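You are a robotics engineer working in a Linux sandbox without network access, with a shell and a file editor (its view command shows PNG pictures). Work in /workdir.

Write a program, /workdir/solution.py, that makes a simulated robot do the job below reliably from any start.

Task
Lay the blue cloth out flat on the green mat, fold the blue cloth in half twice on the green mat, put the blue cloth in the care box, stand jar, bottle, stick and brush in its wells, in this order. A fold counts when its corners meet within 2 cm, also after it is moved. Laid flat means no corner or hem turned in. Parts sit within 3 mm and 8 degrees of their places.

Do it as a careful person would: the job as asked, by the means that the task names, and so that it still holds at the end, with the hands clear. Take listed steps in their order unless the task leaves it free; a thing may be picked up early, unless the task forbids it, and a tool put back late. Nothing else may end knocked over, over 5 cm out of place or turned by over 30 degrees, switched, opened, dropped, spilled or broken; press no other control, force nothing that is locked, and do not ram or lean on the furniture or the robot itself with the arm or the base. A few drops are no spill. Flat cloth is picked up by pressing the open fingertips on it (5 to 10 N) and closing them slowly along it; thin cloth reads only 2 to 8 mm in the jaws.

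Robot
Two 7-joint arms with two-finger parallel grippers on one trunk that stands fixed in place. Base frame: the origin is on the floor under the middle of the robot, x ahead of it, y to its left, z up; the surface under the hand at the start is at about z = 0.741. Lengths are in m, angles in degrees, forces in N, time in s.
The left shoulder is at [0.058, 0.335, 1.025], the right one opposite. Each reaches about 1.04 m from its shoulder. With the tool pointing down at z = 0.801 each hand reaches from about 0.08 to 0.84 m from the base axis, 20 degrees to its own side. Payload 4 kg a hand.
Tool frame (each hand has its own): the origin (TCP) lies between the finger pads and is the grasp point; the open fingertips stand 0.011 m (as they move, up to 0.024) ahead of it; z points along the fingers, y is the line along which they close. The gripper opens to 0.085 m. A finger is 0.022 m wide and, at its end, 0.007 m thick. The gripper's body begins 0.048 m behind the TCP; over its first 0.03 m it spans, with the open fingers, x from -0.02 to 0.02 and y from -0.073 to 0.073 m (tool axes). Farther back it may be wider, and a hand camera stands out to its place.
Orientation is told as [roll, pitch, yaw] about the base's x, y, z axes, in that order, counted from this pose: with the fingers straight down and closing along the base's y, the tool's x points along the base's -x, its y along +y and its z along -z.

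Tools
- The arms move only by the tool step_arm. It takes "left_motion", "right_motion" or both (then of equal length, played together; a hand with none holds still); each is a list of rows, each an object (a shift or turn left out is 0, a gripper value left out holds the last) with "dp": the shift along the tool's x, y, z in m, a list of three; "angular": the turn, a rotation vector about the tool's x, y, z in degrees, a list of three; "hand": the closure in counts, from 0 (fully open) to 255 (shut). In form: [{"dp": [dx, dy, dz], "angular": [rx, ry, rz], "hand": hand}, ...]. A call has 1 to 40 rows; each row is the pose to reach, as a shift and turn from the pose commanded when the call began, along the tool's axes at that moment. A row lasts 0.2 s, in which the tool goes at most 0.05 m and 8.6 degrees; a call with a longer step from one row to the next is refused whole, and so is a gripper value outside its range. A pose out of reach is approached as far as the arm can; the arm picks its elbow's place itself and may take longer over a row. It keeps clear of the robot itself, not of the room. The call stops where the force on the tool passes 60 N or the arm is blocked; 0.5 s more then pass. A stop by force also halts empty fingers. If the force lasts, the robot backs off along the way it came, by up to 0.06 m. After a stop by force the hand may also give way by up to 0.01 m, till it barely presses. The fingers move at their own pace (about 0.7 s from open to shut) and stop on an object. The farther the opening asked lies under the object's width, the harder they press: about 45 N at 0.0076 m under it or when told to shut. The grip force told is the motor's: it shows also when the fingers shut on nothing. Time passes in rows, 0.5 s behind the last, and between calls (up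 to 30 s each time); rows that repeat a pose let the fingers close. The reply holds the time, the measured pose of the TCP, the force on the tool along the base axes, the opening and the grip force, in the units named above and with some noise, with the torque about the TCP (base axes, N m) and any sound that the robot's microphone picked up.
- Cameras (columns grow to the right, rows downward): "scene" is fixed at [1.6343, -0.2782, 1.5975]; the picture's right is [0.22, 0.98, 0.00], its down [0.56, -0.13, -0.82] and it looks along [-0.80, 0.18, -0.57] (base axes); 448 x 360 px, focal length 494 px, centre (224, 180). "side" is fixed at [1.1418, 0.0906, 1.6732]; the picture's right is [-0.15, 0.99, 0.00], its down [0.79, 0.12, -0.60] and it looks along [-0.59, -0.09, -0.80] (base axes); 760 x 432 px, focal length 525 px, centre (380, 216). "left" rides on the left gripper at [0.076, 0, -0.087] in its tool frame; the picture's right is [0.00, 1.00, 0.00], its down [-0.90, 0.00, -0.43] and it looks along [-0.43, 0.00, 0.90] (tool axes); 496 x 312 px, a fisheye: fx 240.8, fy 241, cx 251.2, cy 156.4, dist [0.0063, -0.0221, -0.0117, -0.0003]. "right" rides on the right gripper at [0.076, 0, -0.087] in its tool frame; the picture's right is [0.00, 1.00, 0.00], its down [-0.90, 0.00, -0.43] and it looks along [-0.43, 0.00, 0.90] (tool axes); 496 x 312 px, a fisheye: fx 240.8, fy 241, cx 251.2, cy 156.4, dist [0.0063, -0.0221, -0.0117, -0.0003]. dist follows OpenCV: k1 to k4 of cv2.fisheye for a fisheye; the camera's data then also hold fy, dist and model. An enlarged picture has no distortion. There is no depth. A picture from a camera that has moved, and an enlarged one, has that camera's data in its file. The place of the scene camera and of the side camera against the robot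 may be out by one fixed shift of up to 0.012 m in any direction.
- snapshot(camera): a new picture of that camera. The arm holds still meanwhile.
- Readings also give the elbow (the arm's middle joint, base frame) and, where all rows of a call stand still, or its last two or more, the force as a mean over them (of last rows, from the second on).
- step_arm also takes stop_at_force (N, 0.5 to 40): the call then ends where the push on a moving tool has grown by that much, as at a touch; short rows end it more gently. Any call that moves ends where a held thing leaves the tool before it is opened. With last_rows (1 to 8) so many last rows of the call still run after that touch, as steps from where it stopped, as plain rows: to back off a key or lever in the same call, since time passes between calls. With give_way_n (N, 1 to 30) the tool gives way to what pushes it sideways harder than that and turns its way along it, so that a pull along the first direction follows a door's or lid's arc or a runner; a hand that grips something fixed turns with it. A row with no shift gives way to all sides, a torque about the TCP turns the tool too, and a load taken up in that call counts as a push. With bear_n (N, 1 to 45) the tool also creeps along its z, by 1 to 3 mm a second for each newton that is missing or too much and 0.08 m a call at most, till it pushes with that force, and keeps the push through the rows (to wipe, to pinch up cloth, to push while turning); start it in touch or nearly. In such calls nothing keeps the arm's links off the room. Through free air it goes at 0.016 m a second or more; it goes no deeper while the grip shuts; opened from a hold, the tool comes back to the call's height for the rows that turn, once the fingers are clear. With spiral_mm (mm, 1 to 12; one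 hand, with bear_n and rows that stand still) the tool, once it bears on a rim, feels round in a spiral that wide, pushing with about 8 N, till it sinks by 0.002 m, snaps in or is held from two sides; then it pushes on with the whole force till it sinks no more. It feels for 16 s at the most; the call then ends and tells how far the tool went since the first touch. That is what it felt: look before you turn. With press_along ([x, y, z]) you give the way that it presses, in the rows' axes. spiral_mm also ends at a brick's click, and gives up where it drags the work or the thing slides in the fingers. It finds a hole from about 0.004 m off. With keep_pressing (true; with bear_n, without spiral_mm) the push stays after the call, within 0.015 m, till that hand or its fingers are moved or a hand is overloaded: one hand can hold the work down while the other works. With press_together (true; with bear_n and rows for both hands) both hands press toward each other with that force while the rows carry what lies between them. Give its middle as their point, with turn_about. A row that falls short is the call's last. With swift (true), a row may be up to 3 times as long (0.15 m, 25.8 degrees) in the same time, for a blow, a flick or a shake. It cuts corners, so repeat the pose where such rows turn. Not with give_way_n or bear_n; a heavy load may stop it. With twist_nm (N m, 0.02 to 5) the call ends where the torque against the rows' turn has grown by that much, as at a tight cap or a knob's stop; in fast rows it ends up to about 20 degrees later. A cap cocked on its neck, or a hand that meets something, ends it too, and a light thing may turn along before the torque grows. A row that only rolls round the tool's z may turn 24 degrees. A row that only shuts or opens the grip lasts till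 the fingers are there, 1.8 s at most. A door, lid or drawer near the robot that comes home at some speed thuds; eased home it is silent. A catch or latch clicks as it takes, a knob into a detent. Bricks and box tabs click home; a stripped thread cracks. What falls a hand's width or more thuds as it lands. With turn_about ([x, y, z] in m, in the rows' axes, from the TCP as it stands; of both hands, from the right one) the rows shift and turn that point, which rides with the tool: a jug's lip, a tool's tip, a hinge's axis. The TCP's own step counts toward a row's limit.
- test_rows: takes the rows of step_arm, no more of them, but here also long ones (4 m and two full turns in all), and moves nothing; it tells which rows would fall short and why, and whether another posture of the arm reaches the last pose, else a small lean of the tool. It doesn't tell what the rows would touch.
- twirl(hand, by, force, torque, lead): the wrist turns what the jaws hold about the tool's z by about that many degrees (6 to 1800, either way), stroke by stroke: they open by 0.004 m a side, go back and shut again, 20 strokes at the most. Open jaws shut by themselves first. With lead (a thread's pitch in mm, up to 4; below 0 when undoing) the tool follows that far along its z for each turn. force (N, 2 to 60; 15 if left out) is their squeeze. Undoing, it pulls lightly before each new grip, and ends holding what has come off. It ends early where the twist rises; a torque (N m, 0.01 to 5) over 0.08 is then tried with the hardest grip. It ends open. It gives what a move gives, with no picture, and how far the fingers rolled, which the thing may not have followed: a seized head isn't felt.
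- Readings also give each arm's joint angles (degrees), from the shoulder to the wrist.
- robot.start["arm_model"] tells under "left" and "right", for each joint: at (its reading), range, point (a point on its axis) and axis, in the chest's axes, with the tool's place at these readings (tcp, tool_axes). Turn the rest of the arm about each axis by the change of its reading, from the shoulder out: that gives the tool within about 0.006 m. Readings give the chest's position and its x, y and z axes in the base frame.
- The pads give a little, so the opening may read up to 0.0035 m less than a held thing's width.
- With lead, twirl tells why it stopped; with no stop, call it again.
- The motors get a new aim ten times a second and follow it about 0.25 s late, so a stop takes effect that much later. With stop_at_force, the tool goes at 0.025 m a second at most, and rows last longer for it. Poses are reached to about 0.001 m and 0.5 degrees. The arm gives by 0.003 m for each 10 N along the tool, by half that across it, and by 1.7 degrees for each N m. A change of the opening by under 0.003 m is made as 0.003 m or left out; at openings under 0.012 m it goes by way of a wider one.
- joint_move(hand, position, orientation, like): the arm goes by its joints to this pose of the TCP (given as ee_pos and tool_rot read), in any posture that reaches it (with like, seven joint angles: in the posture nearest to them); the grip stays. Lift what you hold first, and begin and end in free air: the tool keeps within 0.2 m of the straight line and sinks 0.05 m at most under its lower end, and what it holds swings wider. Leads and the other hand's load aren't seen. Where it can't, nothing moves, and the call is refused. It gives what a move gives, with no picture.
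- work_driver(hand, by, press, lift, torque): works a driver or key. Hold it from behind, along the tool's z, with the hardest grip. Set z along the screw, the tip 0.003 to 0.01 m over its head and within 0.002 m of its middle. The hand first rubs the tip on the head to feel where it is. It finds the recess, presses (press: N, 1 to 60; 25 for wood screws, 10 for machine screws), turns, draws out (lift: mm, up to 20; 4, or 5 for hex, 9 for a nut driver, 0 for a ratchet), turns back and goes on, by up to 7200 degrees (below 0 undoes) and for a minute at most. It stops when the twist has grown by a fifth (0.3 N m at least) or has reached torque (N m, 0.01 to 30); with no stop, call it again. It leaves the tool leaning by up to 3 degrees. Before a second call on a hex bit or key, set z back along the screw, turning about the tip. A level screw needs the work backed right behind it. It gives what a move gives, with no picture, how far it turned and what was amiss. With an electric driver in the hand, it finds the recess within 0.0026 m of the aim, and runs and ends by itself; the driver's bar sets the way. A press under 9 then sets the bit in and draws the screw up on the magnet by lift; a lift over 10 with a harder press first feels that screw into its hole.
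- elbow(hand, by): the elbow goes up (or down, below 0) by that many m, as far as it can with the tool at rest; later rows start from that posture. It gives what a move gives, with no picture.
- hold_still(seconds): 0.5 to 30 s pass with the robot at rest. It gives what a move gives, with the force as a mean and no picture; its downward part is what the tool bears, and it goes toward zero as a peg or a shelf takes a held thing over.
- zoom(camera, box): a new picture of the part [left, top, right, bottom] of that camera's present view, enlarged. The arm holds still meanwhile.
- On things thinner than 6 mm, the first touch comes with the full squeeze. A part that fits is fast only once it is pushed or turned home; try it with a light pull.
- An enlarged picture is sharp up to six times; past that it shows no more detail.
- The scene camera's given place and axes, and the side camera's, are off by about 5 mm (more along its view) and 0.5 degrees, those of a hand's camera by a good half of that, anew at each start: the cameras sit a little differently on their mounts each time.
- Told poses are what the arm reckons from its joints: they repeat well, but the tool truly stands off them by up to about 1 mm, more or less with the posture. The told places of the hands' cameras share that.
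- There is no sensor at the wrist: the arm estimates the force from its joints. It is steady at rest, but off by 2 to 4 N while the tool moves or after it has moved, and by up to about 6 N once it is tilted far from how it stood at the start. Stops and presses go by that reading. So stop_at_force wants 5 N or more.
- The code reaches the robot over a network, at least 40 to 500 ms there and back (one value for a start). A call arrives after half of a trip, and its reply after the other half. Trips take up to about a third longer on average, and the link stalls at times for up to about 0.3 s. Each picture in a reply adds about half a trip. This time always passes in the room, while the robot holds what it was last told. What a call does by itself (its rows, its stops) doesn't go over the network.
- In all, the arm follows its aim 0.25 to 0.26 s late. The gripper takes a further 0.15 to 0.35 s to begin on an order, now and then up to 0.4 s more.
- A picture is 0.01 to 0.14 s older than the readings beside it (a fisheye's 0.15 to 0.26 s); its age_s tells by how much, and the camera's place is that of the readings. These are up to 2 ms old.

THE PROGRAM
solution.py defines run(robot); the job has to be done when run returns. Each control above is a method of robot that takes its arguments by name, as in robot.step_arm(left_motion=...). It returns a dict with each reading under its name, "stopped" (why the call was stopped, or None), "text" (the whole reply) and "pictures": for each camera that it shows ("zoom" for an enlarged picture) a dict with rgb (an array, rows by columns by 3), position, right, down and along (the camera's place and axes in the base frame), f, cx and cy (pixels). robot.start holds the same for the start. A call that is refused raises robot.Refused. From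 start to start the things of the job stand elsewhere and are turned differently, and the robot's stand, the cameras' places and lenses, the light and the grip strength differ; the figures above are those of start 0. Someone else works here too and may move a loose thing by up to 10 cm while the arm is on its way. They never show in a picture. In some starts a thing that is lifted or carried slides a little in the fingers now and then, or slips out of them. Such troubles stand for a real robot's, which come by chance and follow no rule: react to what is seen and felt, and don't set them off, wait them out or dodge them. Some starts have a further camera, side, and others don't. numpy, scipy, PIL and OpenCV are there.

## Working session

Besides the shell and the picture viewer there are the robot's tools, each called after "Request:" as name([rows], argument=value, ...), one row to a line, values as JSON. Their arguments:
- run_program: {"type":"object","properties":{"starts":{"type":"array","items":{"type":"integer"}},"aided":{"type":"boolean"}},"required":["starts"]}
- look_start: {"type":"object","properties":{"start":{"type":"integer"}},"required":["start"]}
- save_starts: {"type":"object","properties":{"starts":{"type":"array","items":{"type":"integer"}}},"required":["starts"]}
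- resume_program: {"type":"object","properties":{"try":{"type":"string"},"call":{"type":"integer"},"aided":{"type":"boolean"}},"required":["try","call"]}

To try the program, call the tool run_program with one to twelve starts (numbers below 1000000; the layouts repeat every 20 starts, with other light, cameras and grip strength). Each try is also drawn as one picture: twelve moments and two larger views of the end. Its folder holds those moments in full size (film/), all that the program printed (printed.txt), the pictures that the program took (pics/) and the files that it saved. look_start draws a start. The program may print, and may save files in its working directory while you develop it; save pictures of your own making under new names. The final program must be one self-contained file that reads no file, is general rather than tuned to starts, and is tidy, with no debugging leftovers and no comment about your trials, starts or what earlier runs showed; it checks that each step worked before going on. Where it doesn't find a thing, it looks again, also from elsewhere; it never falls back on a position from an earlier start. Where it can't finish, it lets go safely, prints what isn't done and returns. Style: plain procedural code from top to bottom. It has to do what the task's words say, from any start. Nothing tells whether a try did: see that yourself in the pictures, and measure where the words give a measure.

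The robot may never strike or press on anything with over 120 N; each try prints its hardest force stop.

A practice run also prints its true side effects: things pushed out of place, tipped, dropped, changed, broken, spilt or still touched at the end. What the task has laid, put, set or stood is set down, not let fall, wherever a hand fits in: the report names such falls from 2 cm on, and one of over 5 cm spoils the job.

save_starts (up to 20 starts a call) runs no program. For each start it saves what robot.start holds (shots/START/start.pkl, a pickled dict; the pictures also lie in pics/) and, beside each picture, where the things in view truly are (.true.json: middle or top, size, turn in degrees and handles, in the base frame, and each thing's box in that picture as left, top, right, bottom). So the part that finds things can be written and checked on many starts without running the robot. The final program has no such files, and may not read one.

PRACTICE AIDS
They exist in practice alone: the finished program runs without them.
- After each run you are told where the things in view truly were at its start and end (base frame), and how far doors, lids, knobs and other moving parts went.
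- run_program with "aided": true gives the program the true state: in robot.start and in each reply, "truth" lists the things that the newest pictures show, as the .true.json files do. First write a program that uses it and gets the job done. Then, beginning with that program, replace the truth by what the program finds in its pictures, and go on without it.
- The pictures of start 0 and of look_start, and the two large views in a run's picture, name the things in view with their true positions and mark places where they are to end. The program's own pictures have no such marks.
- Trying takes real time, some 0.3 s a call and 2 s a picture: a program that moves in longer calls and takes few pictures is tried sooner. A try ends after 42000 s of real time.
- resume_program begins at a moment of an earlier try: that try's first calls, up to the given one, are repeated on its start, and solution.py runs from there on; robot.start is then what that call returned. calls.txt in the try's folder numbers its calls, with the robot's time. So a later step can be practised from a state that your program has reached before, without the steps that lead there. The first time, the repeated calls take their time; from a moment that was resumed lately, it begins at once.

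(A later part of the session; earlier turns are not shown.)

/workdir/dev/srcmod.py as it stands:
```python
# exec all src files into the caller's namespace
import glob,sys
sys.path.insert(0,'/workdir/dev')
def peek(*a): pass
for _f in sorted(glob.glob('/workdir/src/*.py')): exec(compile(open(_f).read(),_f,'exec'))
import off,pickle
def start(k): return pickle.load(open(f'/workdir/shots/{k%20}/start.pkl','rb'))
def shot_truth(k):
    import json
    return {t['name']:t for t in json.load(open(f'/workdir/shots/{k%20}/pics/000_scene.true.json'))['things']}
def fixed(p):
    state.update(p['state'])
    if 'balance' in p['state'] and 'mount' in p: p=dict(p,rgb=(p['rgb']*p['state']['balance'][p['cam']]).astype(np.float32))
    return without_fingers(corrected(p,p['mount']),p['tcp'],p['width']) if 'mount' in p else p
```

```bash
cd /workdir; cat src/f_fold.py src/h_box.py dev/wrap.py
```

```text
# ---------------------------------------------------------------- folding

def facing(cloth):
    """The cloth's corners: near right, far right, far left, near left."""
    corners = quadrangle(cloth)[0]
    return np.roll(corners, -np.argmin(corners.sum(1)), 0)


def slip_off():
    """Open the leaning fingers a little and draw them off the crease toward the robot."""
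    set_grip(HANDS, 0.022)
    move({hand: [reaching(hand, pose(hand)[:3] + shift, pose(hand)[3], pose(hand)[4:] * share)
                 for shift, share in (([-0.035, 0, 0.02], 1), ([-0.04, 0, 0.08], 0.5))] for hand in HANDS}, speed=0.1)


def fold_once(cloth):
    """Lift the flat cloth by its middle line and lay it down double, with the crease toward the robot."""
    corners = facing(cloth)
    ends = {LEFT: corners[2:].mean(0), RIGHT: corners[:2].mean(0)}
    line = angle(ends[LEFT] - ends[RIGHT])
    if not pinch({hand: touch_pose(hand, ends[hand] + 0.002 * unit(line - 90) - SIGN[hand] * 0.017 * unit(line),
                                   line - 90 + 90 * SIGN[hand]) for hand in HANDS}):
        return False
    hold = grasp()
    half = np.mean([norm(corners[1] - corners[0]), norm(corners[2] - corners[3])]) / 2
    spot = on_mat([0.58, -0.08], [0.11, 0.035])
    foot, length = spot + [half / 2, 0], half - PINCH / 2
    state['cloth'] = spot
    if not (carry(hold, (hold['middle'], length + 0.03, 0)) and swing(hold, foot + [0.03, 0], length + 0.025, 90)
            and lay(hold, foot, unit(180), length, 0.015, lean=32)):
        return False
    slip_off()
    return True


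def bare_hem(hem, out):
    """Ruck the upper layer back from this point of the open hems, so that the lower one shows."""
    width, back = 0.06, DEV['back']
    if not land({RIGHT: touch_pose(RIGHT, hem - (width / 2 + 0.013) * out, angle(out) - 90, width)}, width):
        return False
    widths = np.r_[np.linspace(width, width - back, 6)[1:], [width - back] * 3]
    knead(widths, {RIGHT: np.outer((width - np.r_[width, widths[:-1]]) / 2, -out)}, 6)
    return lift([RIGHT], 0.05)


def fold_twice(cloth):
    """Lift the doubled cloth by both ends of its short middle line and lay it down in four layers."""
    corners = facing(cloth)
    line = angle(corners[2] - corners[1] + corners[3] - corners[0]) - 90
    out, crease, hem = unit(line), corners[[0, 3]].mean(0), corners[1:3].mean(0)
    travel({LEFT: rest_pose(LEFT)})
    if not bare_hem(hem, out):
        return False
    peek('bared', above(hem), 0.1)
    outline = look_at_cloth(RIGHT, 0.21)['outline']
    hem = hem + out * ((outline[np.argsort(norm(outline - hem))[:8]] - hem) @ out).mean()
    aside = DEV['offset'] * square_to(out)
    poses = {LEFT: touch_pose(LEFT, crease + aside + DEV['inset'] * out, line, lean=24),
             RIGHT: touch_pose(RIGHT, hem + aside - DEV['overlap'] * out, line, lean=DEV['lean'])}
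    if not pinch(poses):
        return False
    hold = grasp()
    half = np.mean([norm(corners[2] - corners[1]), norm(corners[3] - corners[0])]) / 2
    spot = on_mat([0.57, -0.08], 0.11)
    foot, length = spot + [half / 2 + DEV['drag'], 0], half - PINCH / 2
    state['cloth'] = spot
    hold['seats'][LEFT][2] = -24
    carry(hold, (hold['middle'], 0.05, 0), speed=0.1, settle=1)
    DEV['tag'] = 'under'; close_up(RIGHT, above(hem), 0.06)
    if not carry(hold, (hold['middle'], length + 0.035, 0), speed=0.1):
        return False
    if not swing(hold, foot + [0.03, 0], length + 0.02, 90):
        return False
    peek('hang', above(foot, 0.08), 0.13)
    if not lay(hold, foot, unit(180), length, 0.018, lean=32, drag=DEV['drag']):
        return False
    peek('laid', above(spot), 0.13)
    slip_off()
    return True


def stow_cloth(cloth):
    """Take the folded cloth by the middle of its last crease and lay it in the box."""
    corners = facing(cloth)
    crease = corners[[0, 3]].mean(0)
    inward = along(corners[1:3].mean(0) - crease)
    length = norm(corners[1:3].mean(0) - crease) - 0.04
    if not nip(RIGHT, crease, inward, 0.04, angle(inward) - 90):
        return False
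    hold = grasp([RIGHT], angle(inward) + 90)
    start, (middle, out) = hold['middle'], compartment()
    if not (carry(hold, (start + 0.015 * inward, 0.06, 0), (start + 0.06 * inward, 0.12, 0),
                  (start + 0.09 * inward, 0.18, 0), speed=0.1)
            and swing(hold, middle + (length - 0.04) * out, 0.185, angle(out) + 90)):
        return False
    peek('say', 'stow', reading(RIGHT, 'grip_width'))
    peek('hang', above(hold['middle'], 0.12), 0.14)
    note_wells(snapshot(RIGHT), middle - 0.14 * out, 0.2)
    middle, out = compartment()
    hold['line'] = angle(out) + 90
    profile = ((length, 0.18), (length - 0.005, length + 0.02), (length - 0.025, length - 0.012),
               (0.4 * length, 0.55 * length), (0.015, 0.03), (0, 0.004))
    carry(hold, *[(middle + (back - 0.04) * out, BOX_FLOOR + z, 0) for back, z in profile], speed=0.08)
    widths = np.r_[np.linspace(0.013, 0.032, 4), 0.032, 0.032]
    step({RIGHT: [shifted(pose(RIGHT), *(-0.4 * w * out)) for w in np.r_[0, widths[:-1]]]}, {RIGHT: widths})
    lift([RIGHT], 0.08)
    state['cloth'] = middle
    return True

# ---------------------------------------------------------------- the box

def look_round(hint, attempt):
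    """Picture of a part of the table, and its middle: first the one round the hint, then others, then all askew."""
    patches = [state['mat'] + [ahead, aside] for ahead in (-0.04, 0.2) for aside in (-0.33, 0, 0.33)]
    patch = sorted(patches, key=lambda place: norm(place - hint))[attempt % len(patches)]
    hand, other = HANDS if patch[1] > state['mat'][1] - 0.1 else HANDS[::-1]
    heading = bearing(hand, patch) + SIGN[hand] * 50 * (attempt // len(patches))
    travel({hand: look_pose(hand, above(patch), 0.42, heading), other: rest_pose(other)}, settle=1)
    return close_up(hand, above(patch), 0.27), patch


def note_wells(pic, centre, half):
    """Take down where the picture shows the wells, if it shows their whole row."""
    wells = {name: find_well(pic, name, centre, half) for name in WELLS}
    if any(place is None for place in wells.values()):
        return False
    gaps = np.diff(list(wells.values()), axis=0)
    if np.abs(norm(gaps) - 0.05).max() > 0.015 or norm(gaps.sum(0)) < 0.99 * norm(gaps).sum():
        return False
    state['wells'] = wells
    return True


def compartment():
    """The middle of the cloth's compartment, and the direction in which it lies from the wells."""
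    first, last = state['wells']['jar'], state['wells']['brush']
    row = along(first - last)
    return (first + last) / 2 + 0.006 * row - 0.14 * square_to(row), -square_to(row)


def ground(place):
    """Height of what a thing would rest on at this place: the table, the wells' block or the stowed cloth."""
    middle, out = compartment()
    ahead, aside = (place - middle) @ out, (place - middle) @ square_to(out)
    if abs(aside) > 0.107 or not -0.18 < ahead < 0.107:
        return 0.0
    return WELL_TOP if ahead < -0.103 else BOX_FLOOR + 0.008


def refine_mount(views):
    """Correct the right camera's mount and the table's height till the wells of all these views coincide."""
    seen = []
    for pic in views:
        for k, (name, place) in enumerate(state['wells'].items()):
            place = find_well(pic, name, place, 0.03)
            if place is not None:
                place = centred(pic, place, WELLS[name], WELL_TOP)
                seen.append((pic, k, WELLS[name], rim_rays(pic, place, WELLS[name], WELL_TOP)))
    if len(seen) < 9:
        return False
    spread = np.r_[[0.002] * 3, [0.004] * 3, 0.002, 0.0003]

    def misfit(x):
        parts = [x[:8] / spread]
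        for pic, k, radius, rays in seen:
            rays = Rotation.from_rotvec(pic['axes'] @ x[3:6]).apply(rays)
            points = fall_on(pic['position'] + pic['axes'] @ x[:3], rays, state['table'] + WELL_TOP + x[6])
            parts.append(0.4 * np.arcsinh((norm(points - x[8 + 2 * k:10 + 2 * k]) - radius - x[7]) / 0.0002))
        return np.concatenate(parts)

    x = least_squares(misfit, np.r_[np.zeros(8), np.ravel(list(state['wells'].values()))], x_scale=0.001).x
    peek('say', 'refined', len(seen), x[:8], float(np.median(np.abs(misfit(x)))), x[8:] - np.tile(state['mat'], 4))
    state['mount'][RIGHT] = state['mount'][RIGHT] + x[:6]
    state['table'] += x[6]
    state['wells'] = dict(zip(WELLS, x[8:].reshape(-1, 2)))
    return True


def survey_box():
    """Find the box and look at its wells from three sides."""
    for attempt in range(12):
        if note_wells(*look_round(state['mat'] - [0, 0.3], attempt), 0.25):
            middle, views = state['wells']['bottle'], []
            for heading in (90, 10, -70):
                travel({RIGHT: reaching(RIGHT, above(middle, 0.085), heading)}, grip={RIGHT: FULL}, settle=2, height=0.085)
                views.append(close_up(RIGHT, above(middle, WELL_TOP), 0.3))
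            if any(note_wells(pic, middle, 0.2) for pic in views) and refine_mount(views):
                return
    raise Trouble('the box was not found')

# ---- practice only
import pickle, sys
LOG=[]; DEV={}
def peek(what,*a):
    if isinstance(what,dict):
        extra={k:v for k,v in what.items() if 'reach' in k or 'sound' in k}
        if (what['stopped'] or extra) and 'as much as was asked' not in str(what['stopped']): print('  !',what['time'],DEV['who'],str(what['stopped'])[:70],str(list(extra.values()))[:130] if extra else '')
    elif what=='say': open('notes.txt','a').write(' '.join(str(np.round(x,4).tolist() if isinstance(x,(np.ndarray,float)) else x) for x in (state['now']['time'],*a))+'\n')
    elif what=='cloth':
        C,S,G,D=flaws(a[0]); mm=lambda v:np.round(v*1000).astype(int).tolist(); peek('say','cloth',cloth_truth(),'sides',mm(S),'gaps',mm(G),'strays',mm(D))
    elif what=='score': pass
    elif what=='data': LOG.append((a[0],a[1],DEV.get('truth'))); pickle.dump(LOG,open('log.pkl','wb'))
    else:
        P=np.array(a[0],float); rad=a[1] if len(a)>1 else 0.2; cam=a[2] if len(a)>2 else 'scene'
        pic=DEV['pics'].get(cam)
        if pic is None: return
        DEV['tag']=what
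        if cam in HANDS: call('zoom',camera=cam,box=[170,120,330,280]); return
        uv=project(pic,P); r=pic['f']*rad/np.linalg.norm(P-pic['position']); H,Wd=pic['rgb'].shape[:2]
        try: call('zoom',camera=cam,box=[int(max(0,uv[0]-r)),int(max(0,uv[1]-r)),int(min(Wd,uv[0]+r)),int(min(H,uv[1]+r))])
        except Exception as e: print('peek',e)
def truth(name): return next((t for t in DEV.get('truth') or [] if t['name']==name),None)
def cloth_truth():
    c=truth('blue cloth')
    if c is None: return None
    C=np.array(c['own_corners']); return (c['lies_open'],np.round(np.linalg.norm(C[:,None]-C[None],axis=2)[np.triu_indices(4,1)]*1000).astype(int).tolist())
class Logged:
    def __init__(s,r):
        s.r=r; s.start=r.start; s.Refused=r.Refused; DEV['truth']=r.start.get('truth'); DEV['pics']=dict(r.start.get('pictures',{})); DEV['n']=0
    def __getattr__(s,name):
        def f(**kw):
            fr=sys._getframe(1); names=[]
            while fr and len(names)<8: names.append(fr.f_code.co_name); fr=fr.f_back
            names=[n for n in names if not n.startswith('<') and n not in('call','step','move','go','travel','snapshot','close_up','peek')]
            DEV['who']='/'.join(names[:2][::-1]); r=getattr(s.r,name)(**kw); DEV['n']+=1
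            if 'truth' in r: DEV['truth']=r['truth']
            if 'right_elbow' in r:
                open('steps.txt','a').write(f"{DEV['n']} {r['time']} {name} {DEV['who']} L{r['left_ee_pos']} {r['left_grip_width']} R{r['right_ee_pos']} {r['right_grip_width']} e{r['right_elbow'][1]} {str(r['stopped'])[:50]}\n")
                if state['mat'].any(): DEV['wall']=min(DEV.get('wall',(9,)),(round(float(r['right_elbow'][1]-state['mat'][1]+0.56),3),r['time']))
            if name in('zoom','snapshot'):
                cam=kw['camera']; p=dict(r['pictures']['zoom' if name=='zoom' else cam]); p['rgb']=cv2.imencode('.png',p['rgb'])[1]; p['cam']=cam; p['n']=DEV['n']; p['time']=state['now']['time']
                if cam in HANDS: p['tcp'],p['axes']=tool(cam); p['mount']=state['mount'][cam]; p['width']=reading(cam,'grip_width')
                p['state']=pickle.loads(pickle.dumps({k:v for k,v in state.items() if k not in('robot','now','lens')}))
                LOG.append((DEV.pop('tag',DEV['who']),p,DEV['truth'])); pickle.dump(LOG,open('log.pkl','wb'))
            return r
        return f
KEYS=[[0.467, 0.278, 1.041], [0.477, 0.406, 1.067], [0.489, 0.237, 0.984], [0.462, 0.286, 1.09], [0.493, 0.228, 1.039], [0.547, 0.306, 0.994], [0.501, 0.209, 1.016], [0.52, 0.35, 1.004], [0.512, 0.181, 1.014], [0.507, 0.195, 1.042], [0.529, 0.225, 0.989], [0.485, 0.245, 1.075], [0.51, 0.323, 1.014], [0.515, 0.334, 1.037], [0.503, 0.205, 1.018], [0.516, 0.357, 1.005], [0.508, 0.367, 1.079], [0.535, 0.528, 0.997], [0.49, 0.235, 1.067], [0.436, 0.324, 1.084]]
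def which(): return int(np.argmin(np.linalg.norm(np.array(KEYS)-state['robot'].start['left_ee_pos'],axis=1)))
NAMES={'jar':'polish jar','bottle':'dip bottle','stick':'rouge stick','brush':'dusting brush'}
def off_truth(name,q):
    t=truth(NAMES[name]); return None if t is None else (np.round((np.array(t['centre'][:2])-q[:2])*1000).astype(int).tolist(),t['foot_top_z'][0],t['tilt'])
def well_error(name):
    t=truth('care box')
    return None if t is None else np.round((state['wells'][name]-t['top'][:2]-[-0.14,dict(jar=.07,bottle=.0116,stick=-.0382,brush=-.0828)[name]])*1000,1).tolist()
```

```bash
cd /workdir; cat dev/plans.py; for s in 0 1 2 3 5 6 8 10 11 12 14 17; do echo "== $s"; grep -E "cloth|hem" runs/027_start$s/notes.txt | cut -c1-150; done
```

```text
# python3 dev/plans.py RUN [starts] [regex] [half] [cols]: plan views of logged looks with true corners
import sys,re; sys.path.insert(0,'/workdir/dev')
from srcmod import *
n=int(sys.argv[1]); st=sys.argv[2].split(',') if len(sys.argv)>2 and sys.argv[2]!='all' else None; pat=sys.argv[3] if len(sys.argv)>3 else 'look_at_cloth'
half=float(sys.argv[4]) if len(sys.argv)>4 else 0.25; cols=int(sys.argv[5]) if len(sys.argv)>5 else 8; W=min(1900//cols,400); ims=[]; lab=[]
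for d in off.runs(n):
    s=d.split('start')[-1]
    if st and s not in st: continue
    for i,(tag,p,T) in enumerate(off.load(d)):
        if not(re.search(pat,tag) and isinstance(p,dict) and 'rgb' in p) or 'model' in p and p['model']=='fisheye' or p['cam'] not in HANDS: continue
        state['table']=p['state']['table']; p=corrected(p,p['mount']); c=np.array(T['blue cloth']['centre'][:2]) if 'blue cloth' in T else p['state']['cloth']
        im=plan(p,grid(c,half,2*half/W)).astype(np.uint8).copy()
        for k,P in enumerate(T.get('blue cloth',{}).get('own_corners',[])):
            u=(int((P[1]-c[1]+half)/(2*half/W)),int((P[0]-c[0]+half)/(2*half/W))); cv2.circle(im,u,2,(255,0,0) if P[2]<0.7455 else (255,255,0),-1)
        ims.append(im); lab.append(f"{s} #{i} t{p['time']:.0f}")
off.grid(ims,cols,labels=lab)
== 0
17.0 cloth (0.27, [104, 261, 120, 177, 50, 212]) sides [136, 315, 283, 77] gaps [44, 2, 58, 2] strays [26, 19, 39, 40]
17.0 hem 1.3675 False -135.2846 0
55.7 cloth (0.67, [185, 361, 292, 254, 361, 305]) sides [284, 172, 286, 303] gaps [9, 19, 3, 4] strays [17, 45, 15, 4]
55.7 hem 1.5234 False -142.618 1
82.0 cloth (0.81, [193, 359, 281, 306, 390, 285]) sides [313, 195, 335, 343] gaps [4, 11, 3, 51] strays [2, 61, 30, 12]
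82.0 hem 0.8512 False -77.9137 0
121.2 cloth (0.87, [280, 418, 295, 231, 335, 268]) sides [317, 314, 309, 254] gaps [35, 5, 32, 0] strays [16, 8, 22, 16]
121.2 hem 0.7905 True -11.9239 0
166.6 cloth (0.89, [293, 443, 308, 238, 360, 307]) sides [319, 263, 313, 303] gaps [10, 6, 6, 3] strays [3, 22, 13, 4]
166.6 hem 1.0834 True -166.109 0
226.8 cloth (0.46, [281, 346, 171, 166, 254, 227]) sides [197, 279, 168, 245] gaps [12, 7, 5, 15] strays [15, 8, 22, 26]
226.8 hem 1.0977 True 0.0937 0
277.4 cloth (0.66, [274, 407, 250, 268, 293, 217]) sides [202, 268, 331, 278] gaps [5, 15, 19, 19] strays [44, 10, 8, 11]
277.4 hem 1.2523 True 7.09 0
== 1
19.4 cloth (0.26, [101, 245, 123, 154, 70, 202]) sides [268, 240, 88, 157] gaps [3, 17, 2, 40] strays [25, 48, 38, 18]
19.4 hem 1.6274 False -138.1174 0
52.4 cloth (0.67, [100, 318, 294, 253, 329, 304]) sides [263, 188, 298, 295] gaps [8, 29, 4, 7] strays [19, 36, 15, 4]
52.4 hem 1.5768 False -142.9628 1
83.5 cloth (0.77, [155, 316, 268, 307, 391, 298]) sides [315, 222, 289, 299] gaps [7, 10, 2, 16] strays [3, 23, 7, 19]
83.5 hem 0.4526 False -151.6489 2
113.0 cloth (0.73, [156, 299, 241, 310, 377, 289]) sides [318, 233, 250, 286] gaps [12, 14, 3, 3] strays [7, 32, 17, 5]
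113.0 hem 1.2354 False -149.7895 3
142.8 cloth (0.71, [158, 300, 212, 308, 350, 281]) sides [316, 236, 244, 284] gaps [12, 16, 2, 16] strays [8, 33, 15, 15]
142.8 hem 0.8815 False -154.0919 4
168.8 cloth (0.68, [159, 291, 184, 303, 328, 280]) sides [309, 239, 230, 282] gaps [15, 20, 2, 20] strays [10, 43, 28, 12]
168.8 hem 0.7681 False -144.9927 5
199.9 cloth (0.64, [150, 280, 202, 302, 339, 268]) sides [318, 231, 209, 278] gaps [21, 24, 7, 2] strays [12, 50, 36, 11]
199.9 hem 0.345 True -167.7374 6
== 2
16.8 cloth (0.28, [93, 268, 134, 182, 80, 218]) sides [340, 412, 44, 148] gaps [3, 62, 76, 41] strays [21, 55, 53, 24]
16.8 hem 1.403 False -150.0337 0
51.5 cloth (0.68, [142, 319, 248, 299, 354, 288]) sides [302, 222, 269, 252] gaps [5, 12, 3, 1] strays [5, 35, 34, 7]
51.5 hem 1.6117 False -47.3243 1
96.8 cloth (0.89, [244, 402, 314, 246, 355, 275]) sides [305, 323, 290, 295] gaps [46, 2, 11, 6] strays [20, 2, 14, 24]
96.8 hem 1.3502 True 85.261 0
136.8 cloth (0.99, [312, 444, 318, 303, 437, 313]) sides [310, 313, 322, 318] gaps [3, 9, 2, 3] strays [1, 5, 1, 3]
161.7 cloth (0.52, [13, 320, 319, 307, 306, 4]) sides [156, 317, 159, 322] gaps [2, 2, 2, 5] strays [2, 2, 1, 1]
214.6 cloth (0.27, [16, 17, 2, 27, 16, 16]) sides [164, 163, 160, 159] gaps [5, 5, 3, 1] strays [3, 1, 5, 1]
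256.6 cloth (0.25, [22, 31, 20, 11, 3, 12]) sides [165, 134, 166, 180] gaps [6, 4, 0, 17] strays [1, 5, 19, 4]
== 3
22.4 cloth (0.28, [109, 248, 160, 143, 107, 198]) sides [333, 375, 6, 156] gaps [10, 77, 38, 34] strays [20, 44, 53, 13]
22.4 hem 1.5959 False -140.5986 0
59.0 cloth (0.69, [118, 307, 277, 309, 374, 285]) sides [312, 208, 283, 253] gaps [7, 13, 2, 3] strays [7, 31, 37, 6]
59.0 hem 1.7994 False -50.4458 1
97.3 cloth (0.89, [221, 401, 314, 261, 370, 305]) sides [279, 310, 318, 307] gaps [41, 9, 4, 10] strays [27, 4, 8, 22]
97.3 hem 1.5952 True 174.8154 0
146.5 cloth (0.89, [301, 406, 315, 238, 417, 315]) sides [315, 314, 261, 310] gaps [3, 6, 1, 11] strays [2, 5, 12, 3]
146.5 hem 1.5745 True -10.1172 0
197.5 cloth (0.94, [274, 439, 318, 307, 420, 317]) sides [292, 303, 305, 324] gaps [5, 14, 1, 5] strays [5, 16, 1, 1]
197.5 hem 1.5149 True 89.6808 0
245.0 cloth (0.95, [293, 443, 316, 313, 420, 298]) sides [310, 314, 303, 310] gaps [12, 1, 3, 4] strays [6, 1, 5, 7]
276.6 cloth (0.53, [23, 336, 318, 313, 296, 37]) sides [155, 315, 171, 339] gaps [7, 4, 2, 20] strays [12, 6, 16, 3]
335.6 cloth (0.25, [19, 15, 28, 6, 23, 24]) sides [165, 148, 164, 168] gaps [3, 5, 4, 8] strays [2, 9, 4, 5]
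385.4 cloth (0.25, [34, 79, 38, 53, 21, 68]) sides [160, 152, 187, 166] gaps [11, 6, 10, 11] strays [18, 8, 8, 12]
== 5
24.1 cloth (0.28, [96, 246, 143, 151, 95, 186]) sides [313, 457, 120, 165] gaps [3, 47, 139, 35] strays [18, 43, 53, 14]
24.1 hem 1.2996 False -152.8035 0
57.5 cloth (0.7, [126, 316, 279, 306, 373, 283]) sides [308, 195, 299, 259] gaps [5, 10, 1, 5] strays [3, 37, 27, 5]
57.5 hem 1.6832 False -56.7565 1
84.1 cloth (0.73, [147, 318, 279, 292, 381, 291]) sides [306, 209, 306, 261] gaps [3, 14, 1, 5] strays [5, 50, 25, 5]
84.1 hem 1.1404 False -157.0999 2
114.0 cloth (0.74, [148, 319, 261, 302, 373, 295]) sides [309, 223, 280, 279] gaps [7, 10, 1, 1] strays [3, 9, 15, 3]
114.0 hem 1.547 False -158.3286 3
175.0 cloth (0.57, [215, 342, 309, 176, 130, 257]) sides [183, 371, 292, 291] gaps [1, 61, 10, 54] strays [44, 5, 5, 24]
175.0 hem 1.7134 True 55.032 0
221.8 cloth (0.89, [306, 440, 283, 308, 389, 280]) sides [306, 321, 261, 313] gaps [8, 5, 11, 3] strays [3, 11, 21, 3]
221.8 hem 1.214 True -10.7152 0
271.1 cloth (0.98, [311, 448, 315, 314, 432, 305]) sides [309, 311, 316, 316] gaps [8, 2, 5, 2] strays [4, 2, 13, 3]
271.1 hem 1.721 True 5.3317 0
== 6
26.3 cloth (0.27, [101, 282, 106, 184, 59, 221]) sides [152, 325, 272, 60] gaps [36, 8, 49, 1] strays [19, 17, 45, 22]
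26.3 hem 1.5465 False -142.3585 0
95.6 cloth (0.79, [289, 405, 201, 269, 327, 283]) sides [317, 270, 301, 255] gaps [2, 23, 16, 7] strays [25, 19, 19, 14]
95.6 hem 0.6876 True 1.4242 0
147.2 cloth (0.79, [255, 410, 300, 296, 387, 275]) sides [296, 264, 258, 301] gaps [12, 4, 2, 4] strays [36, 7, 15, 3]
147.2 hem 1.0405 False -92.5397 0
194.5 cloth (0.86, [282, 396, 250, 291, 389, 289]) sides [316, 295, 301, 276] gaps [14, 9, 23, 28] strays [16, 16, 15, 17]
194.5 hem 0.8477 True -4.4202 0
242.9 cloth (0.86, [302, 419, 256, 302, 399, 298]) sides [318, 225, 326, 315] gaps [12, 9, 1, 13] strays [5, 20, 18, 5]
242.9 hem 1.2059 True -172.4537 0
300.1 cloth (0.94, [304, 430, 303, 298, 425, 304]) sides [322, 314, 293, 309] gaps [7, 10, 9, 6] strays [3, 9, 8, 4]
300.1 hem 1.5632 True -5.1478 0
354.7 cloth (0.98, [301, 440, 311, 315, 437, 313]) sides [310, 312, 323, 318] gaps [9, 6, 4, 3] strays [5, 2, 3, 3]
388.5 cloth (0.52, [302, 311, 11, 10, 307, 316]) sides [318, 158, 322, 160] gaps [3, 3, 3, 2] strays [2, 1, 2, 0]
447.1 cloth (0.28, [20, 128, 143, 129, 151, 61]) sides [228, 120, 159, 252] gaps [61, 5, 5, 4] strays [26, 36, 5, 9]
500.9 cloth (0.35, [43, 222, 181, 184, 174, 174]) sides [161, 278, 159, 204] gaps [3, 24, 27, 13] strays [17, 17, 29, 18]
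== 8
19.9 cloth (0.29, [104, 245, 129, 162, 69, 215]) sides [294, 230, 94, 155] gaps [7, 32, 13, 36] strays [24, 46, 56, 16]
19.9 hem 1.5987 False -142.1064 0
52.2 cloth (0.66, [143, 337, 266, 278, 334, 273]) sides [288, 214, 273, 250] gaps [9, 11, 7, 14] strays [4, 13, 26, 14]
52.2 hem 1.5598 False -51.8895 1
89.6 cloth (0.88, [238, 409, 298, 240, 349, 311]) sides [295, 302, 300, 308] gaps [52, 10, 3, 7] strays [33, 3, 3, 21]
89.6 hem 1.5305 True 176.4521 0
135.0 cloth (0.9, [305, 431, 315, 264, 415, 314]) sides [314, 296, 274, 316] gaps [8, 4, 3, 11] strays [3, 3, 22, 5]
135.0 hem 1.4951 True -3.4369 0
181.2 cloth (0.97, [299, 422, 288, 309, 434, 315]) sides [316, 301, 307, 321] gaps [5, 8, 5, 3] strays [2, 3, 1, 2]
181.2 hem 1.6554 True -175.568 0
232.1 cloth (0.94, [300, 434, 303, 297, 425, 314]) sides [302, 321, 302, 308] gaps [3, 2, 5, 10] strays [4, 3, 3, 3]
263.8 cloth (0.52, [303, 312, 24, 35, 310, 316]) sides [315, 159, 318, 173] gaps [3, 3, 3, 3] strays [1, 2, 1, 1]
316.2 cloth (0.3, [82, 87, 210, 32, 176, 153]) sides [206, 130, 310, 155] gaps [7, 26, 33, 29] strays [23, 23, 12, 22]
== 10
20.9 cloth (0.28, [99, 265, 112, 168, 58, 196]) sides [348, 361, 1, 150] gaps [6, 72, 34, 33] strays [13, 42, 36, 14]
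20.9 hem 1.4869 False -178.4975 0
58.3 cloth (0.63, [95, 311, 281, 307, 352, 267]) sides [313, 158, 302, 249] gaps [5, 10, 6, 15] strays [3, 53, 27, 10]
58.3 hem 1.7754 False -52.3865 1
101.7 cloth (0.89, [268, 409, 315, 261, 366, 255]) sides [316, 316, 270, 312] gaps [57, 2, 6, 8] strays [24, 2, 12, 31]
101.7 hem 1.2838 True 90.4283 0
145.2 cloth (0.97, [285, 438, 318, 290, 410, 307]) sides [315, 298, 320, 313] gaps [7, 16, 1, 5] strays [2, 9, 2, 1]
145.2 hem 1.5263 True 90.1862 0
191.6 cloth (0.93, [231, 394, 313, 289, 413, 312]) sides [315, 274, 321, 323] gaps [7, 18, 2, 7] strays [2, 16, 3, 1]
191.6 hem 1.4151 True -177.7941 0
243.5 cloth (0.98, [292, 445, 313, 301, 416, 313]) sides [313, 313, 319, 311] gaps [17, 5, 1, 3] strays [4, 2, 10, 2]
243.5 hem 1.7747 True 0.6944 0
294.0 cloth (0.89, [290, 430, 299, 298, 393, 278]) sides [293, 318, 264, 317] gaps [17, 10, 4, 4] strays [6, 16, 4, 2]
294.0 hem 0.8529 True 175.0923 0
== 11
19.9 cloth (0.25, [98, 260, 107, 169, 50, 199]) sides [286, 219, 64, 156] gaps [7, 14, 4, 34] strays [26, 45, 29, 16]
19.9 hem 1.3533 False -159.1233 0
79.8 cloth (0.84, [311, 404, 255, 285, 408, 296]) sides [251, 301, 318, 281] gaps [1, 3, 13, 14] strays [6, 6, 8, 11]
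79.8 hem 1.1161 True 98.5731 0
123.5 cloth (0.96, [312, 441, 291, 316, 430, 312]) sides [318, 316, 296, 302] gaps [4, 5, 5, 1] strays [2, 1, 2, 23]
123.5 hem 1.4526 True -0.264 0
165.8 cloth (0.93, [278, 431, 310, 306, 419, 309]) sides [302, 315, 281, 316] gaps [3, 7, 2, 8] strays [4, 13, 5, 2]
165.8 hem 1.4223 True -0.4139 0
210.2 cloth (0.89, [309, 413, 310, 264, 433, 314]) sides [316, 295, 277, 315] gaps [8, 5, 2, 7] strays [1, 0, 22, 4]
210.2 hem 1.3421 True -6.4396 0
255.8 cloth (1.0, [317, 441, 318, 308, 444, 308]) sides [315, 316, 309, 313] gaps [5, 2, 1, 5] strays [2, 2, 4, 3]
289.0 cloth (0.53, [14, 323, 318, 312, 306, 18]) sides [326, 157, 321, 157] gaps [8, 5, 3, 6] strays [2, 2, 1, 5]
331.7 cloth (0.46, [24, 280, 280, 256, 256, 15]) sides [284, 155, 280, 157] gaps [5, 3, 2, 5] strays [1, 1, 6, 2]
== 12
18.3 cloth (0.27, [100, 268, 108, 171, 46, 191]) sides [316, 198, 133, 149] gaps [6, 36, 2, 35] strays [17, 41, 28, 18]
18.3 hem 1.2467 False -169.1542 0
52.5 cloth (0.74, [156, 324, 257, 304, 365, 277]) sides [310, 236, 287, 262] gaps [5, 10, 4, 2] strays [4, 8, 28, 1]
52.5 hem 1.7665 False -41.4727 1
96.5 cloth (0.94, [290, 423, 314, 272, 402, 293]) sides [313, 317, 304, 309] gaps [36, 1, 3, 14] strays [13, 1, 19, 24]
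96.5 hem 1.7138 True 85.2489 0
138.6 cloth (1.0, [311, 446, 318, 303, 434, 313]) sides [312, 313, 322, 320] gaps [6, 9, 2, 2] strays [2, 9, 1, 2]
138.6 hem 1.7748 True 89.9063 0
179.8 cloth (0.99, [311, 446, 318, 304, 436, 315]) sides [311, 313, 322, 319] gaps [5, 8, 2, 3] strays [3, 8, 3, 2]
213.1 cloth (0.51, [16, 320, 319, 307, 306, 5]) sides [157, 320, 159, 319] gaps [2, 1, 3, 2] strays [2, 2, 2, 1]
269.9 cloth (0.26, [22, 11, 8, 13, 21, 11]) sides [165, 162, 167, 163] gaps [4, 2, 8, 2] strays [2, 7, 1, 1]
316.6 cloth (0.24, [30, 44, 27, 17, 9, 22]) sides [169, 163, 154, 155] gaps [10, 6, 3, 1] strays [7, 4, 8, 8]
== 14
22.4 cloth (0.24, [90, 271, 90, 188, 27, 205]) sides [303, 200, 98, 126] gaps [4, 32, 8, 32] strays [26, 46, 22, 18]
22.4 hem 0.9731 False -178.1945 0
85.0 cloth (0.39, [263, 110, 139, 246, 330, 239]) sides [279, 268, 289, 132] gaps [11, 14, 10, 62] strays [12, 13, 16, 21]
85.0 hem 0.8533 False -91.8757 0
124.6 cloth (0.49, [271, 150, 139, 278, 335, 284]) sides [262, 282, 324, 137] gaps [3, 5, 9, 56] strays [10, 7, 11, 50]
124.6 hem 1.3191 True 139.8148 0
172.0 cloth (0.58, [291, 347, 96, 294, 200, 279]) sides [331, 273, 152, 308] gaps [13, 23, 5, 47] strays [4, 13, 41, 19]
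172.0 hem 1.6808 False -35.8614 0
200.6 cloth (0.57, [294, 336, 99, 299, 204, 264]) sides [327, 282, 145, 305] gaps [3, 29, 6, 46] strays [20, 5, 47, 16]
200.6 hem 1.5415 False -142.7498 1
242.3 cloth (0.84, [297, 393, 230, 276, 376, 284]) sides [317, 310, 301, 250] gaps [8, 30, 2, 14] strays [21, 6, 4, 22]
242.3 hem 0.7188 True 10.8869 0
288.1 cloth (0.9, [295, 434, 286, 295, 395, 298]) sides [303, 272, 320, 311] gaps [14, 11, 1, 2] strays [7, 8, 24, 2]
288.1 hem 0.8596 True 4.9114 0
== 17
14.3 cloth (0.25, [102, 264, 117, 163, 58, 182]) sides [328, 218, 93, 138] gaps [10, 56, 14, 23] strays [8, 66, 44, 14]
14.3 hem 0.4748 False -174.1888 0
77.1 cloth (0.71, [304, 380, 95, 292, 264, 287]) sides [300, 302, 327, 182] gaps [9, 18, 9, 21] strays [13, 15, 11, 46]
77.1 hem 1.4998 True 114.9009 0
125.4 cloth (0.36, [294, 291, 256, 148, 49, 171]) sides [180, 411, 230, 121] gaps [15, 17, 53, 5] strays [16, 10, 37, 22]
125.4 hem 0.6396 True 172.1169 0
173.4 cloth (0.91, [238, 355, 268, 294, 419, 303]) sides [317, 318, 309, 293] gaps [2, 55, 7, 4] strays [25, 32, 2, 5]
173.4 hem 1.3112 True 175.6915 0
223.6 cloth (0.9, [316, 423, 316, 269, 428, 305]) sides [322, 305, 256, 322] gaps [9, 8, 13, 3] strays [5, 8, 14, 2]
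223.6 hem 1.4211 True -6.0262 0
255.3 cloth (0.87, [277, 424, 310, 310, 401, 268]) sides [305, 279, 313, 282] gaps [5, 11, 6, 2] strays [1, 14, 2, 2]
255.3 hem 1.1918 True 171.1511 1
294.1 cloth (0.29, [136, 151, 101, 256, 219, 52]) sides [180, 130, 279, 187] gaps [18, 16, 26, 33] strays [32, 37, 17, 21]
294.1 hem 0.3853 False -94.7335 2
```

```bash
cd /workdir; python3 dev/plans.py 27 0,1,5,10,11,14,17 look_at_cloth 0.24 8
```

```text
(no output)
```

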